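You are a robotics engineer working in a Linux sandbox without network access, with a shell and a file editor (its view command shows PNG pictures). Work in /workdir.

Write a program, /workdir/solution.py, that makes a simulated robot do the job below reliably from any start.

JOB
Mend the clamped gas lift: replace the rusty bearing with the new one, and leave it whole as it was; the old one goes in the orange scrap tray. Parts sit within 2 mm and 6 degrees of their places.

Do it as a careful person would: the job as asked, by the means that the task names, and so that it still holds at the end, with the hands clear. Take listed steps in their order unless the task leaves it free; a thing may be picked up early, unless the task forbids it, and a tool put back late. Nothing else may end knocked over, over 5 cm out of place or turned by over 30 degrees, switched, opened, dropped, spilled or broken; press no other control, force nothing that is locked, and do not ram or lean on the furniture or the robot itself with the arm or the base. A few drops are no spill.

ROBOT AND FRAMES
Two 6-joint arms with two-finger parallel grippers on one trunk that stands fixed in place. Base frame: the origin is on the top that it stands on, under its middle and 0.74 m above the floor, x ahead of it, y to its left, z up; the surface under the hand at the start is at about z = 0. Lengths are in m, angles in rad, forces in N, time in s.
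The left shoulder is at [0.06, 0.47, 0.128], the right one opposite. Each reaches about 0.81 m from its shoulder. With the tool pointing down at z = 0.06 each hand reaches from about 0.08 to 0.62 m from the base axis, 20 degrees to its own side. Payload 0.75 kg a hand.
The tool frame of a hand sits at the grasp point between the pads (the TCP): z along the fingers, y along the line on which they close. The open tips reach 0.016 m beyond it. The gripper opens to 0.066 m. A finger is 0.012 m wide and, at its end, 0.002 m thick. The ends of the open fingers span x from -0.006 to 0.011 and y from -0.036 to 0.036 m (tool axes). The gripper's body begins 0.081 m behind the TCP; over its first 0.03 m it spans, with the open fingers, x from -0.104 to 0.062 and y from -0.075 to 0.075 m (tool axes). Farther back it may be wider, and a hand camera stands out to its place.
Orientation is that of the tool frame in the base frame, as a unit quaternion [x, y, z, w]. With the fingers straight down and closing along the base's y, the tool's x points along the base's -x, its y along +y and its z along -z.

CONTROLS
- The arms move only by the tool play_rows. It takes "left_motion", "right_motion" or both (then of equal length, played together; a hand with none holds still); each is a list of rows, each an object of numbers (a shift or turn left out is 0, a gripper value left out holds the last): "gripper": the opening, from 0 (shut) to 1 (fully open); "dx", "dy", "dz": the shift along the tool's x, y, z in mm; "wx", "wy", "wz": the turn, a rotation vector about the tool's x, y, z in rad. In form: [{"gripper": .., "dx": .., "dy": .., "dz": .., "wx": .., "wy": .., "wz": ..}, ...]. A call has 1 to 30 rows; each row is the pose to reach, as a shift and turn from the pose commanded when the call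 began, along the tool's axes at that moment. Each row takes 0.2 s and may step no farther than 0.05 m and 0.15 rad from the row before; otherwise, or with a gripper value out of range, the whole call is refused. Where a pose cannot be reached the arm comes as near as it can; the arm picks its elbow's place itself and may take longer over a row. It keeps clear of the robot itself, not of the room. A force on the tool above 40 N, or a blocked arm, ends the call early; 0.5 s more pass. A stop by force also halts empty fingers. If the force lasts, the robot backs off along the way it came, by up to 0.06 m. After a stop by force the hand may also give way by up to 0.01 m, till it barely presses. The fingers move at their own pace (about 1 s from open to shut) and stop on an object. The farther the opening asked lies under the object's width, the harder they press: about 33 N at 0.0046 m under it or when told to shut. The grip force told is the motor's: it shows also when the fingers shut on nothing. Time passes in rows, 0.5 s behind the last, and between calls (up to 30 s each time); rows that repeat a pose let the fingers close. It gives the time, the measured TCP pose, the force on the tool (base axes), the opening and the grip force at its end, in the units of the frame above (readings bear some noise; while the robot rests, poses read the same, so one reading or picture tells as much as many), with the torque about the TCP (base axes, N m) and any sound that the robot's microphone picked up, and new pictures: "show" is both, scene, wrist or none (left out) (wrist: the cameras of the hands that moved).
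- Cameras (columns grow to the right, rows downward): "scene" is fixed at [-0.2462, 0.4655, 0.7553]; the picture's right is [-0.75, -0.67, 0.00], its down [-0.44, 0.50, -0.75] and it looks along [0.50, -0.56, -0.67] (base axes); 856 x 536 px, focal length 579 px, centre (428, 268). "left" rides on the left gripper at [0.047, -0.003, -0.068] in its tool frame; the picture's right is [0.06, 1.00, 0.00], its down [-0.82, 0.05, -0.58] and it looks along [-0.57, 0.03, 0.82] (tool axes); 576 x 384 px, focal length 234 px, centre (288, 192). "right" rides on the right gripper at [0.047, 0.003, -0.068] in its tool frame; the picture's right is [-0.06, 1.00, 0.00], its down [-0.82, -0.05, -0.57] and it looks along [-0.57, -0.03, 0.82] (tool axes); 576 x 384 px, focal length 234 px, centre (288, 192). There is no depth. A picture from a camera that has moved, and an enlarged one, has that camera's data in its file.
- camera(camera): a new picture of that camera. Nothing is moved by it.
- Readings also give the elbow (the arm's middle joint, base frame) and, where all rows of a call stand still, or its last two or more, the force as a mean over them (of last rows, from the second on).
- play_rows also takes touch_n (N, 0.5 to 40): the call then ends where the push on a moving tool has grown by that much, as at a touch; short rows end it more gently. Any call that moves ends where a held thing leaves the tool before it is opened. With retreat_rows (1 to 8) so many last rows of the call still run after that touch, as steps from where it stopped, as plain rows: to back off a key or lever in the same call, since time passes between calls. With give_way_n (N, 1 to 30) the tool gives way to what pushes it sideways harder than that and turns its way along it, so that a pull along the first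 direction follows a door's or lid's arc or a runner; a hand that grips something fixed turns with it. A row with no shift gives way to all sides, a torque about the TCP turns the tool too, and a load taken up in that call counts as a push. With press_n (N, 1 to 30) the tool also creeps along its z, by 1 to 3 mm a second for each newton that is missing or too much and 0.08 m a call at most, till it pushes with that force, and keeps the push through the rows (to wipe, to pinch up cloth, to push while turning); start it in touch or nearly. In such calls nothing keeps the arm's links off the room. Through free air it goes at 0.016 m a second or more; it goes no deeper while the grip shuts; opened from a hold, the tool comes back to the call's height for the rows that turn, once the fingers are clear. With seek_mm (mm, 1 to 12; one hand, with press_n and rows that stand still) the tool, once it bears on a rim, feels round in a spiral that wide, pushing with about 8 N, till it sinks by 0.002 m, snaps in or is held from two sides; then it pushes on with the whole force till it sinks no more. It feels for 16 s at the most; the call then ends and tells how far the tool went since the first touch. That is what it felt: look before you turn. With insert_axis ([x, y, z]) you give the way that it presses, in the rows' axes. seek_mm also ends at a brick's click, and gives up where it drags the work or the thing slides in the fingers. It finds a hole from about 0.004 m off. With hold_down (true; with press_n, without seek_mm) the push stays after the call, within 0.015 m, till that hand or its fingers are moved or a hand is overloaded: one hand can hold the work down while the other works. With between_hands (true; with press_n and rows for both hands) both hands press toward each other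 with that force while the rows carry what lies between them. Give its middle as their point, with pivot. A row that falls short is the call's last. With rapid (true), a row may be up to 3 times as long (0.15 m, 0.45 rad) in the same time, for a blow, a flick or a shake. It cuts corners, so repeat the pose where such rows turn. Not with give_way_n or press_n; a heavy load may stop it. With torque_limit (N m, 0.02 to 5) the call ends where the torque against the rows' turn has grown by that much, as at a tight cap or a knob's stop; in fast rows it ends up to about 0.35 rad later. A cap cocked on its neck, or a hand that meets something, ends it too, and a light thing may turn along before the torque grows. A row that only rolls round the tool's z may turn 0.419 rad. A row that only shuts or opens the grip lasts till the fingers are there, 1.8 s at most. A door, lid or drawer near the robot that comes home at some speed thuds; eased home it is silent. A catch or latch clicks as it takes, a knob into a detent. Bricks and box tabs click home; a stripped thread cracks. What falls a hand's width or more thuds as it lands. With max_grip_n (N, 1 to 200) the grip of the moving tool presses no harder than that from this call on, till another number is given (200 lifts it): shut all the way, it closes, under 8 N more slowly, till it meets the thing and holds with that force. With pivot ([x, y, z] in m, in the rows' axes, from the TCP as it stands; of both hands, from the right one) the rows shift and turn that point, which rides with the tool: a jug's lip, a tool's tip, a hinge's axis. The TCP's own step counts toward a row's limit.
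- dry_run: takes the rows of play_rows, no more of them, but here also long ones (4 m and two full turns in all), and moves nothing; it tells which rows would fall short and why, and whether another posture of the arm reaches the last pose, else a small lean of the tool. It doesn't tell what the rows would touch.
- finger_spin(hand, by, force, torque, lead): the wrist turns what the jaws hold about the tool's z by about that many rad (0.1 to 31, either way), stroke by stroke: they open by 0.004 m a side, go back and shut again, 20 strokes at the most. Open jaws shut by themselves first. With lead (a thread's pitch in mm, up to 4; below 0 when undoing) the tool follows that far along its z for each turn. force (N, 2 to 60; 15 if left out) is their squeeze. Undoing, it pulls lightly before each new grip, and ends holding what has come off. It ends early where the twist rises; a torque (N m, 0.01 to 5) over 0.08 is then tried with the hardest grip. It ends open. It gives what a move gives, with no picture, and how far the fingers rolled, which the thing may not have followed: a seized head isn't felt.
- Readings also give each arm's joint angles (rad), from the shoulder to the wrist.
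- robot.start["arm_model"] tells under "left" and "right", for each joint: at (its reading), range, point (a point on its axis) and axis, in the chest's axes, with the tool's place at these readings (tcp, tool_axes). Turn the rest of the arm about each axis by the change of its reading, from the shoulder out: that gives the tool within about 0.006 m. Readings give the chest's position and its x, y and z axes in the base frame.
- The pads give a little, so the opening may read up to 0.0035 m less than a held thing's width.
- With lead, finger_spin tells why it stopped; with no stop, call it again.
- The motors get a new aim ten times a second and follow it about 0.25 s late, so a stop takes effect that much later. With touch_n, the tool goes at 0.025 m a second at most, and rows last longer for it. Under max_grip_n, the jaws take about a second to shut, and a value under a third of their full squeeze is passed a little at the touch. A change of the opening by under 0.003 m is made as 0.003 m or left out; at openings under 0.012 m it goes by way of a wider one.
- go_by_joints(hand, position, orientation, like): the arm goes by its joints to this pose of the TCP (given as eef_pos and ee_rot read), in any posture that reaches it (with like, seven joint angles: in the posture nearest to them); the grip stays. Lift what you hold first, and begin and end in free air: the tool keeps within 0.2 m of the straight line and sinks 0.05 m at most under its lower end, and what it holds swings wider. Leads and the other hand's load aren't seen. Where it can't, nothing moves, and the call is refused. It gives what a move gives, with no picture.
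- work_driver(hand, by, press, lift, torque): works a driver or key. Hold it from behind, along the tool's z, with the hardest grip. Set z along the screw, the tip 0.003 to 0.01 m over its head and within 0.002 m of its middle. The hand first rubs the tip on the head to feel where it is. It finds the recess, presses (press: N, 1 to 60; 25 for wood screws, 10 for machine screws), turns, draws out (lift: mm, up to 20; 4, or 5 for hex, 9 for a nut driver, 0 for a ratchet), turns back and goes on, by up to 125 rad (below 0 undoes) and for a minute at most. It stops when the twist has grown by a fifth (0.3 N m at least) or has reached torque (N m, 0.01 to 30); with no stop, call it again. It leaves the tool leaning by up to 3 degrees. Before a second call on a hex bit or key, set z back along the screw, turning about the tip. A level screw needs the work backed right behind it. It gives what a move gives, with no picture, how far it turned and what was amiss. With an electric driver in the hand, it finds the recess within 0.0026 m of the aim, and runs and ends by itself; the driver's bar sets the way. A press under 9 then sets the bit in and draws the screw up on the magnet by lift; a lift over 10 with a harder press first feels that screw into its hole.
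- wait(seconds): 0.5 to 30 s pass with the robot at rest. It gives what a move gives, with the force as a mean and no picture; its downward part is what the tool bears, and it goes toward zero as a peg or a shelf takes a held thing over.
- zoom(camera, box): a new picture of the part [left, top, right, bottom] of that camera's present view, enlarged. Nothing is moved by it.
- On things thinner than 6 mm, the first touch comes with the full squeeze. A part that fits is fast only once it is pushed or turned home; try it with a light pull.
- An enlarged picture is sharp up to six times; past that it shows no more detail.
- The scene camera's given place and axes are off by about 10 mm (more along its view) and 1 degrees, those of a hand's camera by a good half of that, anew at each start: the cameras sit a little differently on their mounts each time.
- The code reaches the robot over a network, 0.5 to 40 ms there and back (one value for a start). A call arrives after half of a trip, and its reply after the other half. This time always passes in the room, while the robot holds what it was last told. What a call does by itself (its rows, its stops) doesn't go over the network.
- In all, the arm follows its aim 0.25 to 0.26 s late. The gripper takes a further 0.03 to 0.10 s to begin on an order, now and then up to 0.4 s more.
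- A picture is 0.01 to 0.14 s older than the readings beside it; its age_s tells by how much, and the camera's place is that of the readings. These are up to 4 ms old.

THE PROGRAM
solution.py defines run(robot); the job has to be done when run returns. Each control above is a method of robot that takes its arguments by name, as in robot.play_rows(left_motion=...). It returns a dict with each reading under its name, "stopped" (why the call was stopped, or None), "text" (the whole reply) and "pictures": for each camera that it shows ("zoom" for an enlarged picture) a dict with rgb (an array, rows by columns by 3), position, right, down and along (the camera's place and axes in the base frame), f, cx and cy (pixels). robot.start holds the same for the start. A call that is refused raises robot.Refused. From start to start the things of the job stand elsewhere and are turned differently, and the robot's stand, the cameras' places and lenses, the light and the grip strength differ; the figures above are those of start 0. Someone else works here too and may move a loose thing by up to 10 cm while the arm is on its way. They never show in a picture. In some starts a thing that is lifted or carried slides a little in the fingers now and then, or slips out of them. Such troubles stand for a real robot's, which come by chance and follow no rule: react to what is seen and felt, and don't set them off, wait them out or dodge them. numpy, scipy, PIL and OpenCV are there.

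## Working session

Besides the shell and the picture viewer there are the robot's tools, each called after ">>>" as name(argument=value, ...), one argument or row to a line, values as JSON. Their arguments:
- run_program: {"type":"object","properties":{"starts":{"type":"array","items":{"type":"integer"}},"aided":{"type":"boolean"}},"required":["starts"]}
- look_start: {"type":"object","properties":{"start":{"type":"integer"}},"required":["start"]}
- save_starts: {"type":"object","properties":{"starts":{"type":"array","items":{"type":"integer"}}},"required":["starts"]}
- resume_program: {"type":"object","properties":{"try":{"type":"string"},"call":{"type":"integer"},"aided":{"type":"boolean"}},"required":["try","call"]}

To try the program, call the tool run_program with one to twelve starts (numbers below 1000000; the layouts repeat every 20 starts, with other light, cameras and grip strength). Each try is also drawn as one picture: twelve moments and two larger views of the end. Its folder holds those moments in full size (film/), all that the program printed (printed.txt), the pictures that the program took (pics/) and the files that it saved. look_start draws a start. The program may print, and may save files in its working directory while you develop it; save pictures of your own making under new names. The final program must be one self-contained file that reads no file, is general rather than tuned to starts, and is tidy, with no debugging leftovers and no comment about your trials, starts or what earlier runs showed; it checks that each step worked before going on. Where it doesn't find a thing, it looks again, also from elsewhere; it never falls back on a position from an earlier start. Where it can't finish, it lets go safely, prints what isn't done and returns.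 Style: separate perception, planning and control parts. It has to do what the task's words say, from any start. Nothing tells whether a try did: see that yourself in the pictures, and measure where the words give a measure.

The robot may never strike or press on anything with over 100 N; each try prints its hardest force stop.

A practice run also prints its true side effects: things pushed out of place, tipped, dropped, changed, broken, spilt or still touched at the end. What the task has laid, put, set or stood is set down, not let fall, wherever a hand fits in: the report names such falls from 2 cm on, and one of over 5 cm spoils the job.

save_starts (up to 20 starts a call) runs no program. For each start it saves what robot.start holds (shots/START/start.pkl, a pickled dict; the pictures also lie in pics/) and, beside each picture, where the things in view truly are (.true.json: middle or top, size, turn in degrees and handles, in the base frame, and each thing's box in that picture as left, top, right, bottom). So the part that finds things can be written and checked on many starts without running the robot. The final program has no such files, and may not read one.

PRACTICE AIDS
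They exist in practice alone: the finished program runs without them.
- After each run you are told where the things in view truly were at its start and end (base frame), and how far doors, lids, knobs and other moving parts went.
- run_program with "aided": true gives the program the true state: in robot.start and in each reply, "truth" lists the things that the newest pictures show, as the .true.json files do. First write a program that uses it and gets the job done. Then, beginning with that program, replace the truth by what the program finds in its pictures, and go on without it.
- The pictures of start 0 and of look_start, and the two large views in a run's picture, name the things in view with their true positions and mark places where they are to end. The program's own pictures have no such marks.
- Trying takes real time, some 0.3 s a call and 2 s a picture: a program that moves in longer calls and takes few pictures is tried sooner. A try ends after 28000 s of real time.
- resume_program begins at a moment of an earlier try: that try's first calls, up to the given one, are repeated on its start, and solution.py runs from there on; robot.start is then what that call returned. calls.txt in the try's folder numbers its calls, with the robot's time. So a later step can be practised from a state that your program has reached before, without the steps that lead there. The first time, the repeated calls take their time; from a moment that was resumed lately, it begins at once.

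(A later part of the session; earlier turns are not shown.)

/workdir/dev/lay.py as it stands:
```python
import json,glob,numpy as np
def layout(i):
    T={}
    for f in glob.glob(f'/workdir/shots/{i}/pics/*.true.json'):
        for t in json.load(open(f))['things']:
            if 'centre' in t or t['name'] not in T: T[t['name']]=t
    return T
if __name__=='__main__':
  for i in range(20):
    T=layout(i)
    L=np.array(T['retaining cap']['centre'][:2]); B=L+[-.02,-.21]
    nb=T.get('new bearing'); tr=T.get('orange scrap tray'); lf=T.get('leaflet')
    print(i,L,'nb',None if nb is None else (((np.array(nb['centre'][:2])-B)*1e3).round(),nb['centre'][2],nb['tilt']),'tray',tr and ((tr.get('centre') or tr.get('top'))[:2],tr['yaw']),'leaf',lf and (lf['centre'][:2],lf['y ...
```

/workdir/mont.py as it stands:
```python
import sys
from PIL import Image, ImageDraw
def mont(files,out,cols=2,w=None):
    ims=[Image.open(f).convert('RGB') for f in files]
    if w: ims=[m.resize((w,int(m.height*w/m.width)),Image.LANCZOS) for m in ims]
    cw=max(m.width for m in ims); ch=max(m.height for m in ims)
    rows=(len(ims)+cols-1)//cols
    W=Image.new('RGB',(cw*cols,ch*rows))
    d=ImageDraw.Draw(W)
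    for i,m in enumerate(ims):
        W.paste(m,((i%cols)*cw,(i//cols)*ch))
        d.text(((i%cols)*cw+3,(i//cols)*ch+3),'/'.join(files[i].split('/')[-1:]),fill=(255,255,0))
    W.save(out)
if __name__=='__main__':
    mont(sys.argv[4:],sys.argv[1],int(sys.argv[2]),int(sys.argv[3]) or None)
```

```bash
cd /workdir; grep -v '  T ' runs/017_start0/log.txt | cut -c1-230 | head -330 | tail -290
```

```text
  41.3 #31   pic 15 at [255.2  42.1 282.8]
  41.3 #31  BRING right retaining cap
  41.3 #31   TAKE_OFF right retaining cap
  43.6 #32    GRASP right retaining cap [253.9  41.6 204.9] az89 False
  45.0 #33     settle 1 [[-0.6 -0.7 -29.3] [-0.3 -0.0 1.8]] bias [-0.1 -0.   0.7]
  45.0 #34     pic 16 at [254.4  41.  218.1]
  45.0 #34     find_round [253.9  41.6 204.9] 0.006 0.008 -> <[254.3  40.3 205.5] tilt 0.0 sh 1.00>
  45.0 #34     paint_share  -> 1.000
  48.1 #36     settle 2 [[-0.1 -1.7 -23.6] [0.8 0.4 0.3] [-0.2 0.3 0.0]] bias [0.1 0.2 0.9]
  49.3 #37     grip 17.3 33.2 at [254.3  39.1 194.6]
  49.3 #37    grasp  -> [254.3  39.3 194.5]
  51.2 #38    !! play_rows {'heard': 'pop'}
  51.2 #39    pic 17 at [254.3  38.8 214.5]
  51.2 #39    find_round [254.2  39.6 225.1] 0.005 0.005 -> <[254.4  40.1 225.8] tilt 0.0 sh 1.00>
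  51.2 #39    paint_share  -> 1.000
  51.2 #39    check_grip right -> [ 6.8  0.  -9.1]
  51.2 #39   LAY_ASIDE right retaining cap
  51.2 #40    stance right [ 409.8 -470.     9.7] 0.028 retaining cap -> az20
  57.7 #41    SET_DOWN right [ 409.8 -470.    -6.3] az20
  61.8 #43     settle 2 [[-1.0 -0.0 -240.3] [-1.6 0.0 -2.3] [-0.7 0.4 0.4]] bias [-0.7  0.4 -0.1]
  68.5 #47     sink False off [ 4.   0.5 27.9] at [ 413.8 -469.5    1.6] F [-9.1, 1.4, 13.1]
  72.7 #51     pic 18 at [ 413.7 -469.4   41.7]
  72.7 #51     find_round [ 413.8 -469.5   12.6] 0.008 0.010 -> <[ 413.3 -470.6   11.1] tilt 0.0 sh 1.00>
  72.7 #51     paint_share  -> 1.000
  72.7 #51  BRING right brass washer
  72.7 #51   TAKE_OFF right brass washer
  80.6 #53    GRASP right brass washer [253.9  41.6 187.9] az89 True
  81.9 #54     settle 1 [[0.5 0.7 -48.5] [0.5 -0.9 2.0]] bias [-0.6  0.1  0.8]
  81.9 #55     pic 19 at [253.9  42.  200.9]
  81.9 #55     find_round [253.9  41.6 187.9] 0.006 0.008 -> <[254.6  40.  189.5] tilt 0.0 sh 0.86>
  81.9 #55     paint_share  -> 1.000
  90.4 #60     sink False off [-0.2  1.1 13. ] at [254.4  40.1 186.5] F [1.2, 1.6, 3.8]
  91.5 #61     settle 1 [[0.2 -1.1 2.5] [0.6 0.4 -1.5]] bias [-0.6  0.1  0.8]
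  94.2 #63     grip 22.7 33.2 at [254.6  39.1 186.4]
  94.2 #63    grasp  -> [254.6  39.  186.5]
  96.4 #65    pic 20 at [254.   37.9 212.2]
  96.4 #65    find_round [254.1  38.6 215.8] 0.005 0.005 -> <[254.   39.1 215.2] tilt 0.0 sh 0.68>
  96.4 #65    paint_share  -> 1.000
  96.4 #65    check_grip right -> [ 2.5 -0.1 -2. ]
  96.4 #65   LAY_ASIDE right brass washer
  96.4 #66    stance right [ 404.8 -525.    -2.3] 0.033 brass washer -> az11
 103.0 #67    SET_DOWN right [ 404.8 -525.    -6.3] az11
 107.1 #69     settle 2 [[0.9 -0.3 -245.1] [-2.2 0.1 -2.4] [-0.4 -0.6 -0.1]] bias [-1.7 -0.1 -0.3]
 112.1 #72     sink False off [ 4.2 -0.7 30.1] at [ 409.  -525.7   -1.2] F [1.3, 0.8, 6.4]
 116.1 #76     pic 21 at [ 407.1 -527.4   30.5]
 116.1 #76     find_round [ 409.  -525.7    2.8] 0.008 0.010 -> <[ 408.8 -526.8    2.6] tilt 0.0 sh 1.00>
 116.1 #76     paint_share  -> 1.000
 116.1 #76  BRING right outer tube
 116.1 #76   TAKE_OFF right outer tube
 124.4 #78    GRASP right outer tube [253.9  41.6 183.9] az89 False
 125.9 #79     settle 1 [[1.4 1.3 -53.5] [-0.3 -0.2 2.5]] bias [-1.8 -0.2  0.9]
 125.9 #80     pic 22 at [254.3  41.3 196.3]
 125.9 #80     find_round [253.9  41.6 183.9] 0.006 0.008 -> <[254.5  40.4 185.5] tilt 0.0 sh 0.99>
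 125.9 #80     paint_share  -> 1.000
 137.4 #88     settle 8 [[0.2 -1.9 -58.8] [1.3 -0.5 -2.4] [2.5 0.5 0.6] [1.7 0.0 -0.9] [1.4 0.2 -0.9] [1.0 0.7 -0.7] [-1.1 -0.8 0.0] [-1.1 -0.0 0.2] [-1.1 -0.0 0.1]] bias [ 0.7  0.1 -0.7]
 138.6 #89     grip 48.1 32.9 at [254.6  39.4 137.4]
 138.6 #89    grasp  -> [254.5  39.4 137.5]
 143.3 #91    pic 23 at [254.3  39.9 285.2]
 143.3 #91    find_round [254.1  40.3 332.5] 0.005 0.005 -> <[254.4  40.8 333.6] tilt 0.0 sh 0.90>
 143.3 #91    paint_share  -> 0.842
 143.3 #91    check_grip right -> [ 24.5  -0.1 -41.8]
 143.3 #91   LAY_ASIDE right outer tube
 143.3 #92    stance right [ 549.8 -470.   114.7] 0.056 outer tube -> az20
 151.3 #94    SET_DOWN right [ 549.8 -470.    -6.3] az20
 155.5 #96     settle 2 [[-1.0 0.1 -229.2] [0.9 -1.8 -3.5] [0.3 -0.0 -1.7]] bias [ 1.1 -0.6 -3.4]
 164.6 #101     sink False off [ 3.4  0.1 27. ] at [ 553.2 -469.9   68.7] F [0.4, -0.2, 5.3]
 169.6 #105     pic 24 at [ 553.7 -470.3  143.4]
 169.6 #105     find_round [ 553.2 -469.9  116.7] 0.008 0.010 -> <[ 552.8 -471.1  116.9] tilt 0.0 sh 1.00>
 169.6 #105     paint_share  -> 1.000
 169.6 #105  BRING right cushion ring
 169.6 #105   TAKE_OFF right cushion ring
 177.9 #107    GRASP right cushion ring [253.9  41.6 180.9] az89 False
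 179.5 #108     settle 1 [[-0.4 2.7 -55.8] [-0.2 0.5 2.5]] bias [ 1.  -0.4 -2.1]
 179.5 #109     pic 25 at [254.6  40.6 193.7]
 179.5 #109     find_round [253.9  41.6 180.9] 0.006 0.008 -> <[254.6  39.7 182.7] tilt 0.0 sh 0.91>
 179.5 #109     paint_share  -> 1.000
 183.6 #112     settle 3 [[-0.0 -1.9 -16.5] [-0.1 -0.3 3.1] [-0.3 -0.2 1.8] [0.5 -0.4 -0.3]] bias [ 1.  -0.7  0.1]
 184.8 #113     grip 23.8 33.3 at [254.4  38.8 177.3]
 184.8 #113    grasp  -> [254.5  38.7 177.2]
 187.5 #115    pic 26 at [254.   37.6 210.7]
 187.5 #115    find_round [254.1  37.9 215.9] 0.005 0.005 -> <[254.   38.8 215.5] tilt 0.0 sh 0.80>
 187.5 #115    paint_share  -> 1.000
 187.5 #115    check_grip right -> [ 3.4 -0.  -3.5]
 187.5 #115   LAY_ASIDE right cushion ring
 187.5 #116    stance right [ 404.8 -415.     1.7] 0.034 cushion ring -> az29
 193.6 #117    SET_DOWN right [ 404.8 -415.    -6.3] az29
 196.5 #118     settle 1 [[-0.7 0.3 -241.4] [-2.5 -0.1 -0.7]] bias [-0.2 -0.7 -0.1]
 203.7 #122     sink False off [ 3.   0.8 28.4] at [ 407.8 -414.2   -0.4] F [-13.0, -0.7, 14.6]
 207.8 #126     pic 27 at [ 408.4 -415.6   34.4]
 207.8 #126     find_round [ 407.8 -414.2    5.1] 0.008 0.010 -> <[ 407.1 -415.3    2.8] tilt 0.0 sh 0.91>
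 207.8 #126     paint_share  -> 1.000
 207.8 #126  BRING right thrust washer
 207.8 #126   TAKE_OFF right thrust washer
 215.4 #128    GRASP right thrust washer [253.9  41.6 172.9] az89 False
 218.1 #130     settle 2 [[0.2 2.3 -65.3] [1.1 2.0 4.2] [1.2 0.9 -2.0]] bias [0.6 0.5 1.5]
 218.1 #131     pic 28 at [253.   40.2 190.1]
 218.1 #131     find_round [253.9  41.6 172.9] 0.006 0.008 -> <[254.7  39.7 173.7] tilt 0.0 sh 0.86>
 218.1 #131     paint_share  -> 1.000
 221.4 #133     settle 2 [[1.7 -1.4 -20.9] [0.3 -2.1 -1.9] [0.2 -0.6 0.7]] bias [ 0.8 -0.7  1. ]
 222.5 #134     grip 27.8 32.7 at [254.5  39.  168.5]
 222.5 #134    grasp  -> [254.7  38.7 169.2]
 225.4 #136    pic 29 at [253.8  38.4 206.3]
 225.4 #136    find_round [253.7  39.  210.5] 0.005 0.005 -> <[253.8  39.4 210.4] tilt 0.0 sh 0.80>
 225.4 #136    paint_share  -> 1.000
 225.4 #136    check_grip right -> [ 2.9 -0.  -3.1]
 225.4 #136   LAY_ASIDE right thrust washer
 225.4 #137    stance right [ 459.8 -535.    -3.3] 0.038 thrust washer -> az11
 233.1 #139    SET_DOWN right [ 459.8 -535.    -6.3] az11
 236.0 #140     settle 1 [[-2.1 0.4 -245.9] [-2.6 -0.3 -1.9]] bias [-0.5 -0.8  0.2]
 243.2 #144     sink False off [ 4.2 -1.1 29.7] at [ 464.  -536.1   -1.6] F [-3.4, 1.7, 5.8]
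 247.2 #148     pic 30 at [ 463.1 -538.2   30.3]
 247.2 #148     find_round [ 464.  -536.1    1.4] 0.008 0.010 -> <[ 464.2 -537.5   -1.7] tilt 0.0 sh 0.75>
 247.2 #148     paint_share  -> 1.000
 251.1 #149  MEASURE_LIFT left rusty bearing [253.9  41.6 196.9]
 257.2 #152   pic 31 at [252.3  41.  238.6]
 257.2 #152   find_patch  -> <[247.   50.8 168.9] tilt 0.0 sh 0.86>
 258.4 #154   pic 32 at [246.9  49.6 236.5]
 258.4 #154   find_patch  -> <[247.   50.1 168.9] tilt 0.0 sh 0.86>
 258.4 #155   pic 33 at [246.8  49.6 236.5]
 258.4 #155   find_round [247.   50.1 196.9] None 0.005 0.012 -> <[248.4  52.7 211.2] tilt 0.0 sh 1.00>
 258.4 #156   pic 34 at [246.8  49.6 236.5]
 258.4 #156   find_rectangle  -> <[239.7  41.2  12.4] tilt 3.9 sh 0.91>
 258.4 #156   level [0. 0. 0.] -> [ 3.308 -2.524  0.   ]
 260.2 #158   pic 35 at [249.2  53.9 251.9]
 260.2 #158   find_patch  -> <[250.6  54.6 183.2] tilt 0.0 sh 0.97>
 260.2 #159   pic 36 at [249.2  53.9 251.9]
 260.2 #159   find_round [250.6  54.6 211.2] None 0.005 0.012 -> <[251.   54.9 212.8] tilt 0.0 sh 1.00>
 260.2 #160   pic 37 at [249.2  53.9 251.9]
 260.2 #160   find_rectangle  -> <[251.5  54.1  13.3] tilt 0.3 sh 0.90>
 260.2 #160   level [ 3.297 -2.47   0.   ] -> [ 3.541 -2.323  0.   ]
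 260.2 #160  BRING left rusty bearing
 260.2 #160   TAKE_OFF left rusty bearing
 262.2 #161    GRASP left rusty bearing [250.8  55.2 184.8] az-85 False
 263.6 #162     settle 1 [[-0.9 -0.0 -47.6] [-0.5 0.2 -0.2]] bias [-0.2  0.1 -0.1]
 263.6 #163     pic 38 at [250.8  53.9 199.8]
 263.6 #163     find_round [250.8  55.2 184.8] 0.006 0.008 -> <[253.   54.8 184.4] tilt 0.0 sh 0.95>
 263.6 #163     paint_share  -> 0.900
 268.9 #167     settle 4 [[2.1 1.9 -19.4] [0.9 -0.6 0.7] [0.1 -0.0 1.4] [0.7 0.4 0.5] [-0.0 0.1 0.6]] bias [0.4 0.  1.1]
 270.0 #168     grip 23.8 32.8 at [254.2  57.  179.8]
 270.0 #168    grasp  -> [252.9  55.8 180.4]
 273.4 #170    pic 39 at [252.7  54.6 223.2]
 273.4 #170    find_round [253.2  55.6 226.9] 0.005 0.005 -> <[252.8  54.  228. ] tilt 0.0 sh 0.83>
 273.4 #170    paint_share  -> 0.992
 273.4 #170    check_grip left -> [ 3.5 -0.  -3.3]
 273.4 #170   SCRAP left rusty bearing
 273.4 #170    SPOT left
 273.4 #170     find_patch  -> <[112.6 156.6  22.4] tilt 0.0 sh 0.98>
 273.4 #170    spot  -> <[112.6 156.6  22.4] tilt 0.0 sh 0.98>
 276.7 #172    pic 40 at [ 90.1 284.3 249.8]
 276.7 #172    find_patch  -> <[111.9 148.9  22.4] tilt 0.0 sh 0.84>
 276.7 #173    stance left [111.9 148.9   9.8] 0.035 rusty bearing -> az-101
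 281.4 #176    pic 41 at [111.2 147.7  81.2]
 281.4 #176    find_patch  -> <[126.9 153.   22.4] tilt 0.0 sh 0.92>
 282.6 #178    pic 42 at [127.1 152.5  79.7]
 282.6 #178    find_patch  -> <[126.1 151.5  22.4] tilt 0.0 sh 0.93>
 282.6 #178    SET_DOWN left [126.1 151.5   9.8] az-101
 284.2 #179     settle 1 [[-1.0 -1.0 -55.9] [-1.0 -0.5 -0.8]] bias [ 0.1 -0.1  0.8]
 294.1 #185     sink False off [ 2.3 -5.3 20.7] at [128.4 146.2   7.5] F [-2.3, 4.6, 11.9]
 298.1 #189     pic 43 at [128.5 144.3  41.1]
 298.1 #189     find_round [128.4 146.2  11.5] 0.008 0.010 -> <[128.2 142.7  14. ] tilt 0.0 sh 1.00>
 298.1 #189     paint_share  -> 1.000
 304.0 #190  BRING right new bearing
 304.0 #190   PICK_UP right new bearing
 304.0 #190    SEARCH right new bearing
 308.0 #192     pic 44 at [ 231.5 -170.2  250.8]
 308.0 #192     spot_part  -> [[231.5, -138.7, 5.7]]
 308.0 #193     pic 45 at [ 231.5 -170.2  250.8]
 308.0 #193     find_round [ 231.5 -138.7    5.7] 0.005 0.020 -> <[ 232.1 -138.9    5.9] tilt 0.8 sh 1.00>
 308.0 #193     paint_share  -> 0.658
 308.0 #194    stance right [ 232.1 -138.9    1.7] 0.035 new bearing -> az88
 310.6 #195    LEVEL_ON_BOARD az88
 312.9 #197     pic 46 at [ 231.1 -169.2   81. ]
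 312.9 #197     find_rectangle  -> <[ 231.8 -168.2    0.2] tilt 0.1 sh 1.00>
 312.9 #197     level [ 1.171 -3.107  0.   ] -> [ 1.295 -3.122  0.   ]
 312.9 #197    level_on_board  -> True
 314.6 #199    pic 47 at [ 232.9 -140.2   66.2]
 314.6 #199    find_round [ 232.1 -138.9    5.7] 0.020 0.020 -> <[ 232.9 -140.4    6.7] tilt 1.3 sh 1.00>
 314.6 #199    paint_share  -> 0.650
 314.6 #199    GRASP right new bearing [ 232.9 -140.4    6.7] az88 False
 322.2 #200     settle 1 [[-0.1 -0.2 -44.5] [0.2 0.3 -0.8]] bias [-0.5 -0.6 -0.1]
 322.2 #201     pic 48 at [ 232.8 -141.4   22.8]
 322.2 #201     find_round [ 232.9 -140.4    6.7] 0.006 0.008 -> <[ 232.7 -139.5    7.5] tilt 0.0 sh 1.00>
 322.2 #201     paint_share  -> 0.625
 324.1 #202     settle 1 [[-0.1 0.8 -19.3] [-0.2 -0.6 -0.1]] bias [-0.5 -0.9 -0.1]
 325.2 #203     grip 24.8 33.1 at [ 233.  -140.3    3.5]
 325.2 #203    grasp  -> [ 232.7 -140.5    3.5]
 327.1 #204   pick_up  -> True
 327.1 #204   THREAD right new bearing
 331.1 #206    pic 49 at [251.6  39.5 255.1]
 331.1 #206    find_round [251.6  39.8 258.9] 0.005 0.005 -> <[251.7  41.1 259.4] tilt 0.0 sh 0.90>
 331.1 #206    paint_share  -> 0.633
 331.1 #206    check_grip right -> [ 3.6  0.  -2.9]
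 334.1 #208    settle 2 [[2.3 0.5 -48.5] [1.9 0.3 0.4] [0.4 0.6 -1.5]] bias [ 0.4 -0.5 -0.5]
 335.6 #209    settle 1 [[0.4 0.6 -7.5] [0.4 0.4 0.5]] bias [ 0.5 -0.4 -0.4]
 335.6 #210    pic 50 at [254.   39.1 200.3]
 335.6 #210    find_round [253.5  39.6 204. ] 0.005 0.005 -> <[254.   40.7 204.6] tilt 0.0 sh 0.90>
 335.6 #210    paint_share  -> 0.642
 335.6 #210    check_grip right -> [ 3.6  0.  -2.9]
 343.6 #214    sink True off [ 0.5 -0.9  3.8] at [254.4  39.1 166.3] F [2.2, 2.5, 6.1]
 348.8 #218    pic 51 at [255.1  40.6 212.7]
 348.8 #218    find_round [253.9  41.6 168.9] 0.003 0.008 -> <[254.3  40.9 171.9] tilt 0.0 sh 0.80>
 348.8 #218    paint_share  -> 0.642
 348.8 #218  BRING right thrust washer
 348.8 #218   PICK_UP right thrust washer
 348.8 #218    SEARCH right thrust washer
 356.2 #221     pic 52 at [ 464.4 -538.7  249.7]
 356.2 #221     spot_part  -> [[465.7, -535.9, -1.7], [438.1, -414.8, -1.7], [550.0, -476.1, -1.7], [252.6, -759.8, -1.7]]
 356.2 #222     pic 53 at [ 464.4 -538.7  249.7]
 356.2 #222     find_round [ 465.7 -535.9   -1.7] 0.005 0.020 -> <[ 466.5 -536.9   19.6] tilt 18.1 sh 0.93>
 356.2 #222     paint_share  -> 1.000
 356.2 #223    stance right [ 466.4 -536.8   -6.2] 0.038 thrust washer -> az11
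 361.4 #226    pic 54 at [ 467.9 -537.    59.2]
 361.4 #226    find_round [ 466.4 -536.8   -1.7] 0.020 0.020 -> <[ 464.  -537.3   -0.8] tilt 0.0 sh 0.93>
 361.4 #226    paint_share  -> 1.000
 361.4 #226    GRASP right thrust washer [ 464.  -537.3   -0.8] az11 True
 364.0 #228     settle 2 [[-3.8 -0.3 -45.0] [-2.6 1.0 -1.2] [-0.4 -0.0 0.1]] bias [-0.9 -0.1 -0.7]
 364.0 #229     pic 55 at [ 464.6 -538.    14.1]
 364.0 #229     find_round [ 464.  -537.3   -0.8] 0.006 0.008 -> <[ 464.7 -537.6   -1.3] tilt 0.0 sh 0.89>
 364.0 #229     paint_share  -> 1.000
 374.4 #235     sink False off [ 3.1 -0.9 14.6] at [ 466.8 -538.6   -1.7] F [-10.2, 0.6, 13.5]
 380.2 #240     settle 5 [[-3.1 0.9 2.5] [-0.8 1.1 2.0] [1.6 0.5 1.2] [-2.0 -0.8 -2.0] [-0.8 -0.2 -0.9] [-0.0 -0.8 -0.2]] bias [-1.   0.2  0.1]
 382.9 #242     grip 27.8 33.0 at [ 463.2 -535.1   -2. ]
 382.9 #242    grasp  -> [ 463.7 -537.7   -1.7]
 385.0 #243   pick_up  -> True
 385.0 #243   THREAD right thrust washer
 388.2 #244    !! play_rows {'stopped': 'stopped in row 11 (right hand): the held thing left the tool; the commanded pose is now the measured one', 'heard': 'thud'}
 389.0 #245   PRINT A mishap with the thrust washer: stopped in row 11 (right hand): the held thing left the tool; the commanded pose is now the measured one
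 389.0 #245   PICK_UP right thrust washer
 389.0 #245    SEARCH right thrust washer
 390.3 #247     pic 56 at [ 408.1 -528.   249.2]
 390.3 #247     spot_part  -> [[520.0, -558.5, 3.2], [547.2, -475.5, 3.2], [381.1, -406.0, 3.2], [501.9, -608.4, 3.2]]
 390.3 #248     pic 57 at [ 408.1 -528.   249.2]
 390.3 #248     find_round [ 520.  -558.5    3.2] 0.005 0.020 -> <[ 517.5 -557.8   14.8] tilt 3.5 sh 0.82>
 390.3 #248     paint_share  -> 1.000
 390.3 #249    stance right [ 521.  -558.8   -1.3] 0.038 thrust washer -> az19
 396.1 #252    pic 58 at [ 519.7 -558.2   63.5]
 396.1 #252    find_round [ 521.  -558.8    3.2] 0.020 0.020 -> <[ 521.8 -558.2    0.4] tilt 3.2 sh 0.93>
 396.1 #252    paint_share  -> 1.000
 396.1 #252    GRASP right thrust washer [ 521.8 -558.2    0.4] az19 True
 403.1 #253     settle 1 [[2.1 0.0 -48.1] [0.3 0.8 -1.3]] bias [-0.9  0.4 -0.3]
 403.1 #254     pic 59 at [ 521.3 -559.7   17. ]
 403.1 #254     find_round [ 521.8 -558.2    0.4] 0.006 0.008 -> <[ 521.7 -558.6   -0.4] tilt 0.0 sh 0.88>
 403.1 #254     paint_share  -> 1.000
 413.1 #260     sink False off [ 1.6 -0.7 13.8] at [ 522.3 -559.7   -1.6] F [-4.2, 0.3, 7.0]
 416.6 #263     settle 3 [[-1.6 0.7 2.5] [-1.3 -0.6 1.0] [0.6 -0.0 1.9] [0.3 0.4 0.9]] bias [-1.   0.4  1.2]
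 419.1 #265     grip 25.7 33.0 at [ 520.5 -557.    -1.4]
 419.1 #265    grasp  -> [ 520.8 -559.    -1.6]
 421.0 #266   pick_up  -> True
 421.0 #266   THREAD right thrust washer
 430.1 #269    pic 60 at [254.1  40.6 253. ]
 430.1 #269    find_round [253.9  41.  257.2] 0.005 0.005 -> <[254.1  41.8 252.8] tilt 0.0 sh 0.69>
 430.1 #269    paint_share  -> 1.000
 430.1 #269    check_grip right -> [ 1.  -0.   0.8]
 431.8 #270    settle 1 [[-0.1 -0.2 -45.0] [0.1 -0.6 1.6]] bias [-0.9  0.2  1.8]
 436.6 #274    settle 4 [[0.1 -0.6 -3.4] [-0.5 -0.7 1.2] [-0.2 -0.3 1.2] [-0.3 -0.5 0.8] [-0.1 -0.2 0.7]] bias [-1.4 -0.5  3.1]
 436.6 #275    pic 61 at [254.1  40.  202.2]
 436.6 #275    find_round [254.1  40.6 206.8] 0.005 0.005 -> <[254.1  41.5 203.5] tilt 0.0 sh 0.67>
 436.6 #275    paint_share  -> 1.000
 436.6 #275    check_grip right -> [ 1.9 -0.  -0.4]
 438.9 #276    sink False off [ 0.1 -0.3 27.6] at [254.   39.8 197.2] F [1.4, 1.5, 1.7]
 447.5 #283    settle 7 [[-0.1 0.3 4.4] [1.4 1.3 -4.8] [1.5 1.4 -4.2] [0.6 1.1 -1.2] [0.8 0.4 -1.7] [0.9 0.5 -2.5] [0.8 0.5 0.0] [0.5 0.3 -1.1]] bias [ 0.4  1.  -1.9]
 447.5 #284    pic 62 at [253.5  39.3 202.6]
 447.5 #284    find_round [253.4  39.8 207.1] 0.005 0.005 -> <[253.5  40.5 202.4] tilt 0.0 sh 0.75>
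 447.5 #284    paint_share  -> 1.000
 447.5 #284    check_grip right -> [ 1.  -0.1  0.8]
 452.3 #286    sink False off [ 0.5  1.  24.5] at [254.5  41.4 195.5] F [-2.5, -8.1, 5.7]
 456.1 #290    pic 63 at [254.6  41.7 211.6]
 456.1 #290    find_round [253.9  41.6 172.9] 0.003 0.008 -> <[252.1  40.4 179.5] tilt 0.0 sh 0.59>
 456.1 #290    paint_share  -> 1.000
 456.1 #290  Traceback (most recent call last):
  File "solution.py", line 1202, in run
    try: _run(Spy(robot))
         ~~~~^^^^^^^^^^^^
  File "solution.py", line 1118, in run
    Job(robot).run()
    ~~~~~~~~~~~~~~^^
  File "solution.py", line 1113, in run
    self.bring(right, part, self.thread)
    ~~~~~~~~~~^^^^^^^^^^^^^^^^^^^^^^^^^^
  File "solution.py", line 1149, in w
    try: r=fn(*a,**k)
           ~~^^^^^^^^
  File "solution.py", line 1095, in bring
    return deliver(arm, part)
  File "solution.py", line 1149, in w
    try: r=fn(*a,**k)
           ~~^^^^^^^^
  File "solution.py", line 1080, in thread
    raise Failure(f"the {part.name} doesn't sit in its place")
<run_path>.Failure: the thrust washer doesn't sit in its place
```

```bash
cd /workdir; ls old pics | head -40; ls runs/002_start7/pics | head -30; cd dev; python3 lay.py
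```

```text
old:
src_v1

pics:
000_left.json
000_left.png
000_right.json
000_right.png
000_scene.json
000_scene.png
001_zoom.json
001_zoom.png
002_zoom.json
002_zoom.png
003_zoom.json
003_zoom.png
004_zoom.json
004_zoom.png
005_zoom.json
005_zoom.png
006_zoom.json
006_zoom.png
007_zoom.json
007_zoom.png
008_zoom.json
008_zoom.png
009_zoom.json
009_zoom.png
010_zoom.json
010_zoom.png
0 [0.25 0.05] nb (array([ 0., 29.]), 0.01, 0) tray ([0.119, 0.151], -100.0) leaf ([0.475, -0.024], -74.0)
1 [ 0.3 -0.1] nb (array([ 4., 48.]), 0.01, 0) tray ([0.225, 0.099], -59.0) leaf ([0.552, -0.043], -72.0)
2 [ 0.25 -0.05] nb (array([-25.,  50.]), 0.022, 0) tray ([0.203, 0.181], -62.0) leaf None
3 [0.3 0. ] nb (array([7., 4.]), 0.015, 30) tray ([0.316, 0.17], -65.0) leaf None
4 [ 0.3  -0.05] nb (array([-25.,  50.]), 0.022, 0) tray ([0.184, 0.046], -64.0) leaf None
5 [ 0.3  -0.05] nb (array([10., 33.]), 0.01, 0) tray ([0.198, 0.138], -59.0) leaf ([0.522, -0.037], -73.0)
6 [0.3 0. ] nb (array([ 3., 55.]), 0.01, 0) tray ([0.285, 0.257], -117.0) leaf ([0.55, 0.12], -102.0)
7 [ 0.25 -0.1 ] nb (array([-1.,  4.]), 0.01, 0) tray ([0.203, 0.033], -97.0) leaf None
8 [ 0.25 -0.1 ] nb (array([-2., -2.]), 0.01, 0) tray ([0.279, 0.156], -102.0) leaf ([0.5, -0.134], -81.0)
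9 [ 0.25 -0.1 ] nb (array([-23.,  25.]), 0.01, 0) tray ([0.202, 0.073], -118.0) leaf ([0.427, -0.147], -88.0)
10 [0.3 0. ] nb (array([-7., 35.]), 0.01, 0) tray ([0.271, 0.154], -123.0) leaf None
11 [ 0.3 -0.1] nb (array([ 4., 10.]), 0.01, 0) tray ([0.158, 0.138], -105.0) leaf ([0.546, -0.022], -90.0)
12 [0.3 0. ] nb (array([-24.,  26.]), 0.01, 0) tray ([0.216, 0.164], -57.0) leaf ([0.482, -0.006], -81.0)
13 [0.3 0. ] nb (array([ 3., 10.]), 0.01, 0) tray ([0.29, 0.212], -113.0) leaf ([0.529, 0.119], -87.0)
14 [0.2 0. ] nb (array([ 9., 36.]), 0.01, 0) tray ([0.226, 0.132], -103.0) leaf None
15 [ 0.3 -0.1] nb (array([-25.,  50.]), 0.022, 0) tray ([0.213, 0.058], -79.0) leaf ([0.523, -0.142], -108.0)
16 [ 0.3  -0.05] nb (array([-10.,  33.]), 0.01, 0) tray ([0.224, 0.063], -115.0) leaf None
17 [0.3 0. ] nb (array([3., 7.]), 0.01, 0) tray ([0.164, 0.195], -86.0) leaf None
18 [0.3 0. ] nb (array([-25.,  29.]), 0.01, 0) tray ([0.176, 0.133], -81.0) leaf None
19 [0.3 0. ] nb (array([5., 3.]), 0.01, 0) tray ([0.302, 0.194], -64.0) leaf ([0.576, 0.034], -96.0)
```

```bash
cd /workdir; ls pics | grep png | wc -l; python3 mont.py m.png 4 400 $(ls pics/*zoom.png | head -12)
```

```text
0ls: cannot access 'pics/*zoom.png': No such file or directory
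Traceback (most recent call last):
  File "/workdir/mont.py", line 15, in <module>
    mont(sys.argv[4:],sys.argv[1],int(sys.argv[2]),int(sys.argv[3]) or None)
    ~~~~^^^^^^^^^^^^^^^^^^^^^^^^^^^^^^^^^^^^^^^^^^^^^^^^^^^^^^^^^^^^^^^^^^^^
  File "/workdir/mont.py", line 6, in mont
    cw=max(m.width for m in ims); ch=max(m.height for m in ims)
ValueError: max() iterable argument is empty
```

View /workdir/m.png

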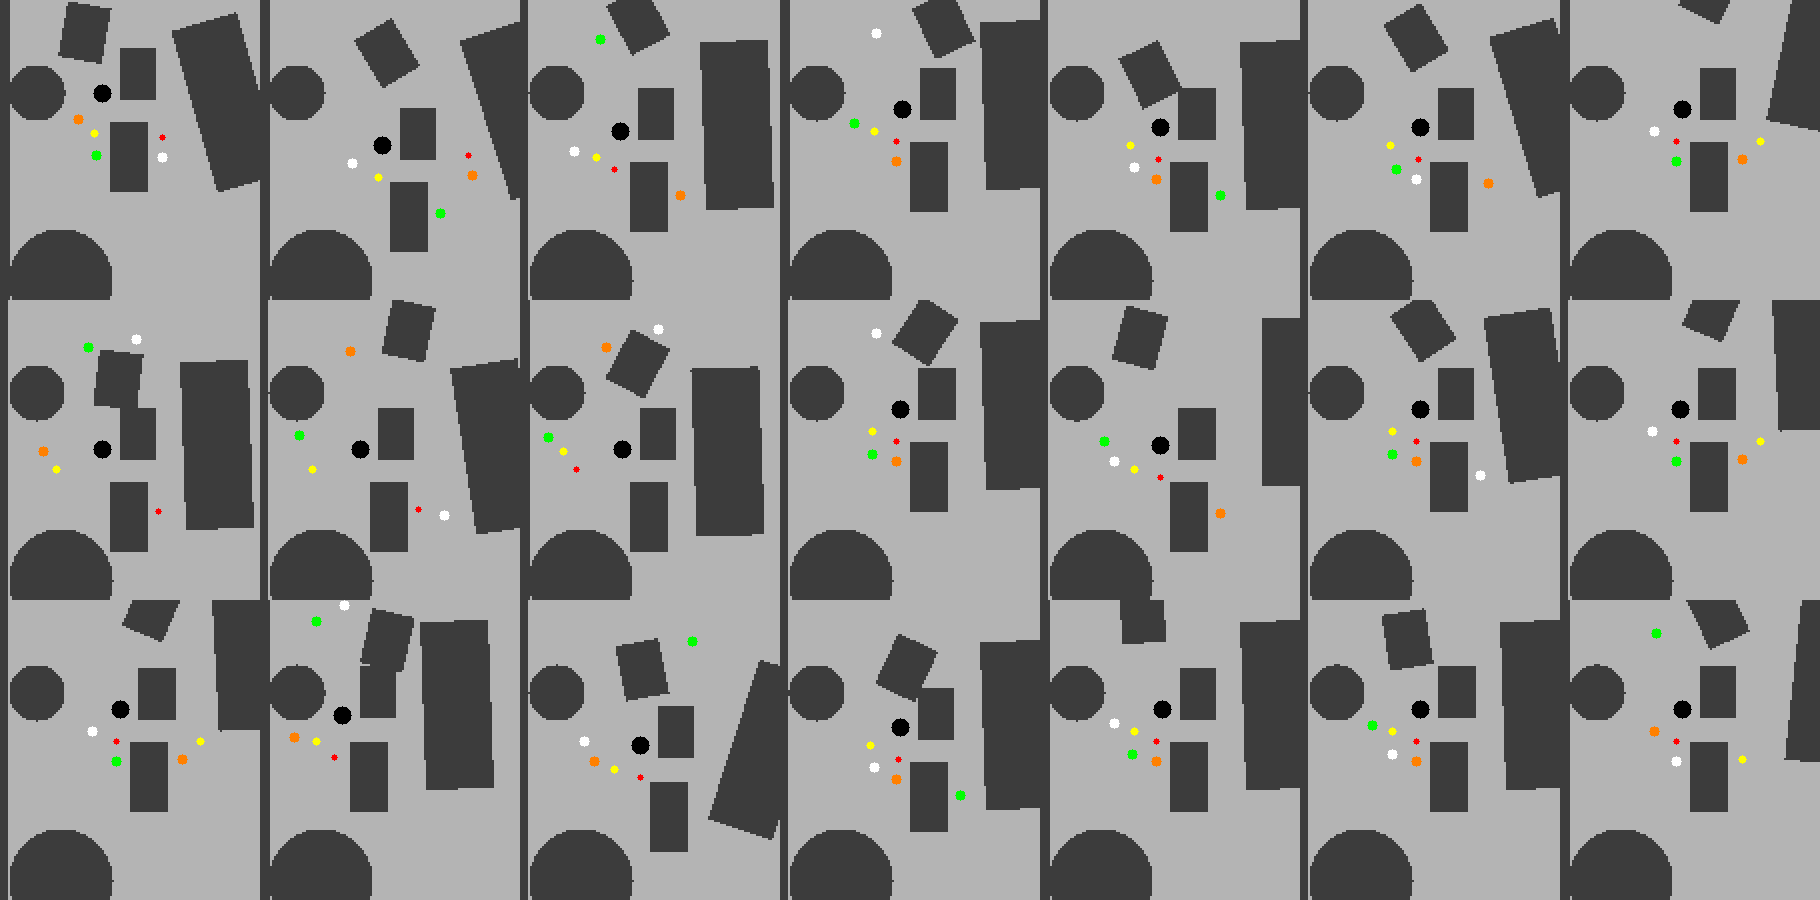

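```bash
cd /workdir; ls pics | tail -30; ls -la pics | head; ls runs/002_start7 runs/003_start2 | head -60; cat dev/e11.py
```

```text
total 8
drwxr-xr-x  2 agent agent 4096 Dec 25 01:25 .
drwxr-xr-x 10 agent agent 4096 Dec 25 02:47 ..
runs/002_start7:
calls.txt
film
film.png
pics
printed.txt
solution.py
z0.png
z1.png
z2.png
z3.png
z4.png
z5.png
z6.png
z7.png
z8.png
z9.png

runs/003_start2:
a0.json
a0.png
a1.json
a1.png
a2.json
a2.png
a3.json
a3.png
a4.json
a4.png
b00.json
b00.png
b01.json
b01.png
b02.json
b02.png
b03.json
b03.png
b04.json
b04.png
b05.json
b05.png
b06.json
b06.png
b07.json
b07.png
b08.json
b08.png
b09.json
b09.png
b10.json
b10.png
b11.json
b11.png
calls.txt
film
film.png
l0.json
l0.png
l1.json
l1.png

def _run(robot):
    job=Job(robot); arm=job.right
    job.survey()
    job.take_off(arm,CAP)
    tip=job.tips[arm]; axes=arm.chain.stance(tip); far=arm.chain.pose(0.35,0,CRUISE,LEAST_SWING)
    last=job.check_grip(arm); print('held',mm(last),mm(arm.opening))
    for k in range(7):
        for p,a in (far,(tip,axes)):
            arm.travel(p,a); h=job.check_grip(arm)
            if np.abs(h-last).max()>0.8*MM: print('held',mm(h),mm(arm.opening))
            last=h
```

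```bash
cd /workdir; python3 mont.py m.png 4 480 runs/002_start7/z*.png
```

```text
(no output)
```

View /workdir/m.png

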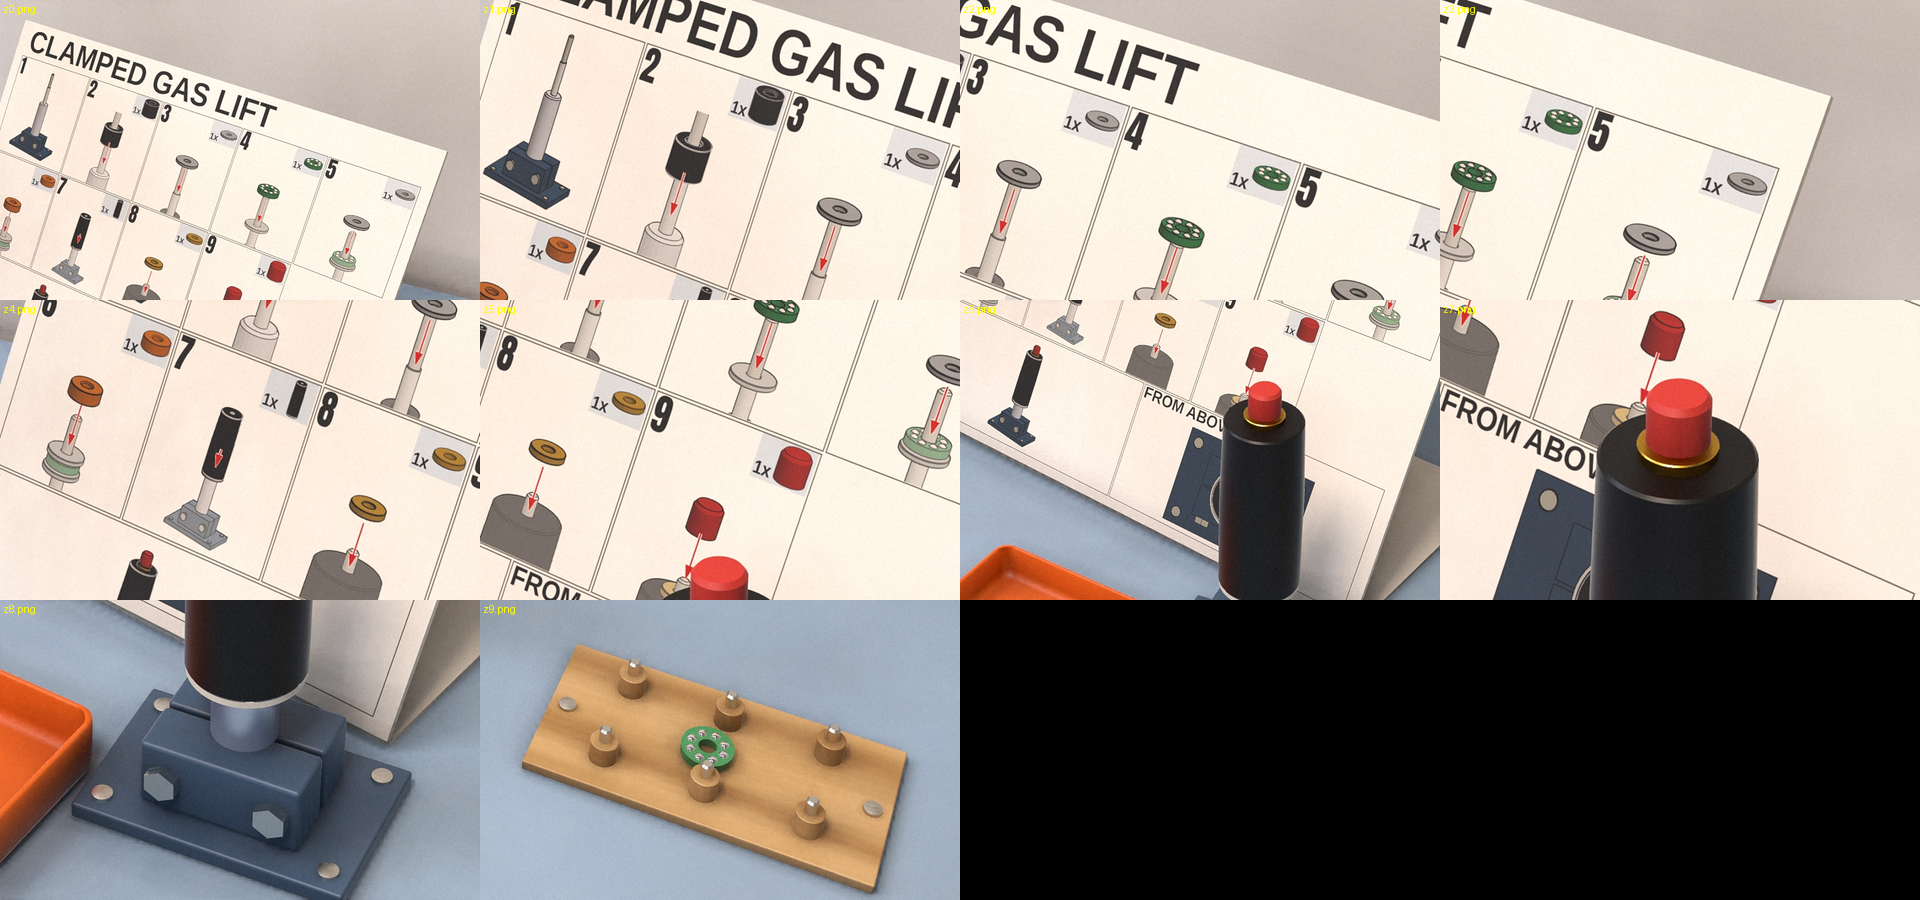

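```bash
cd /workdir; python3 mont.py m.png 4 480 runs/017_start0/0{50,51,61,62,63,23,26,29}_*.png $(ls runs/018_start2*/*thread*.png | head -8)
```

```text
ls: cannot access 'runs/018_start2*/*thread*.png': No such file or directory
```

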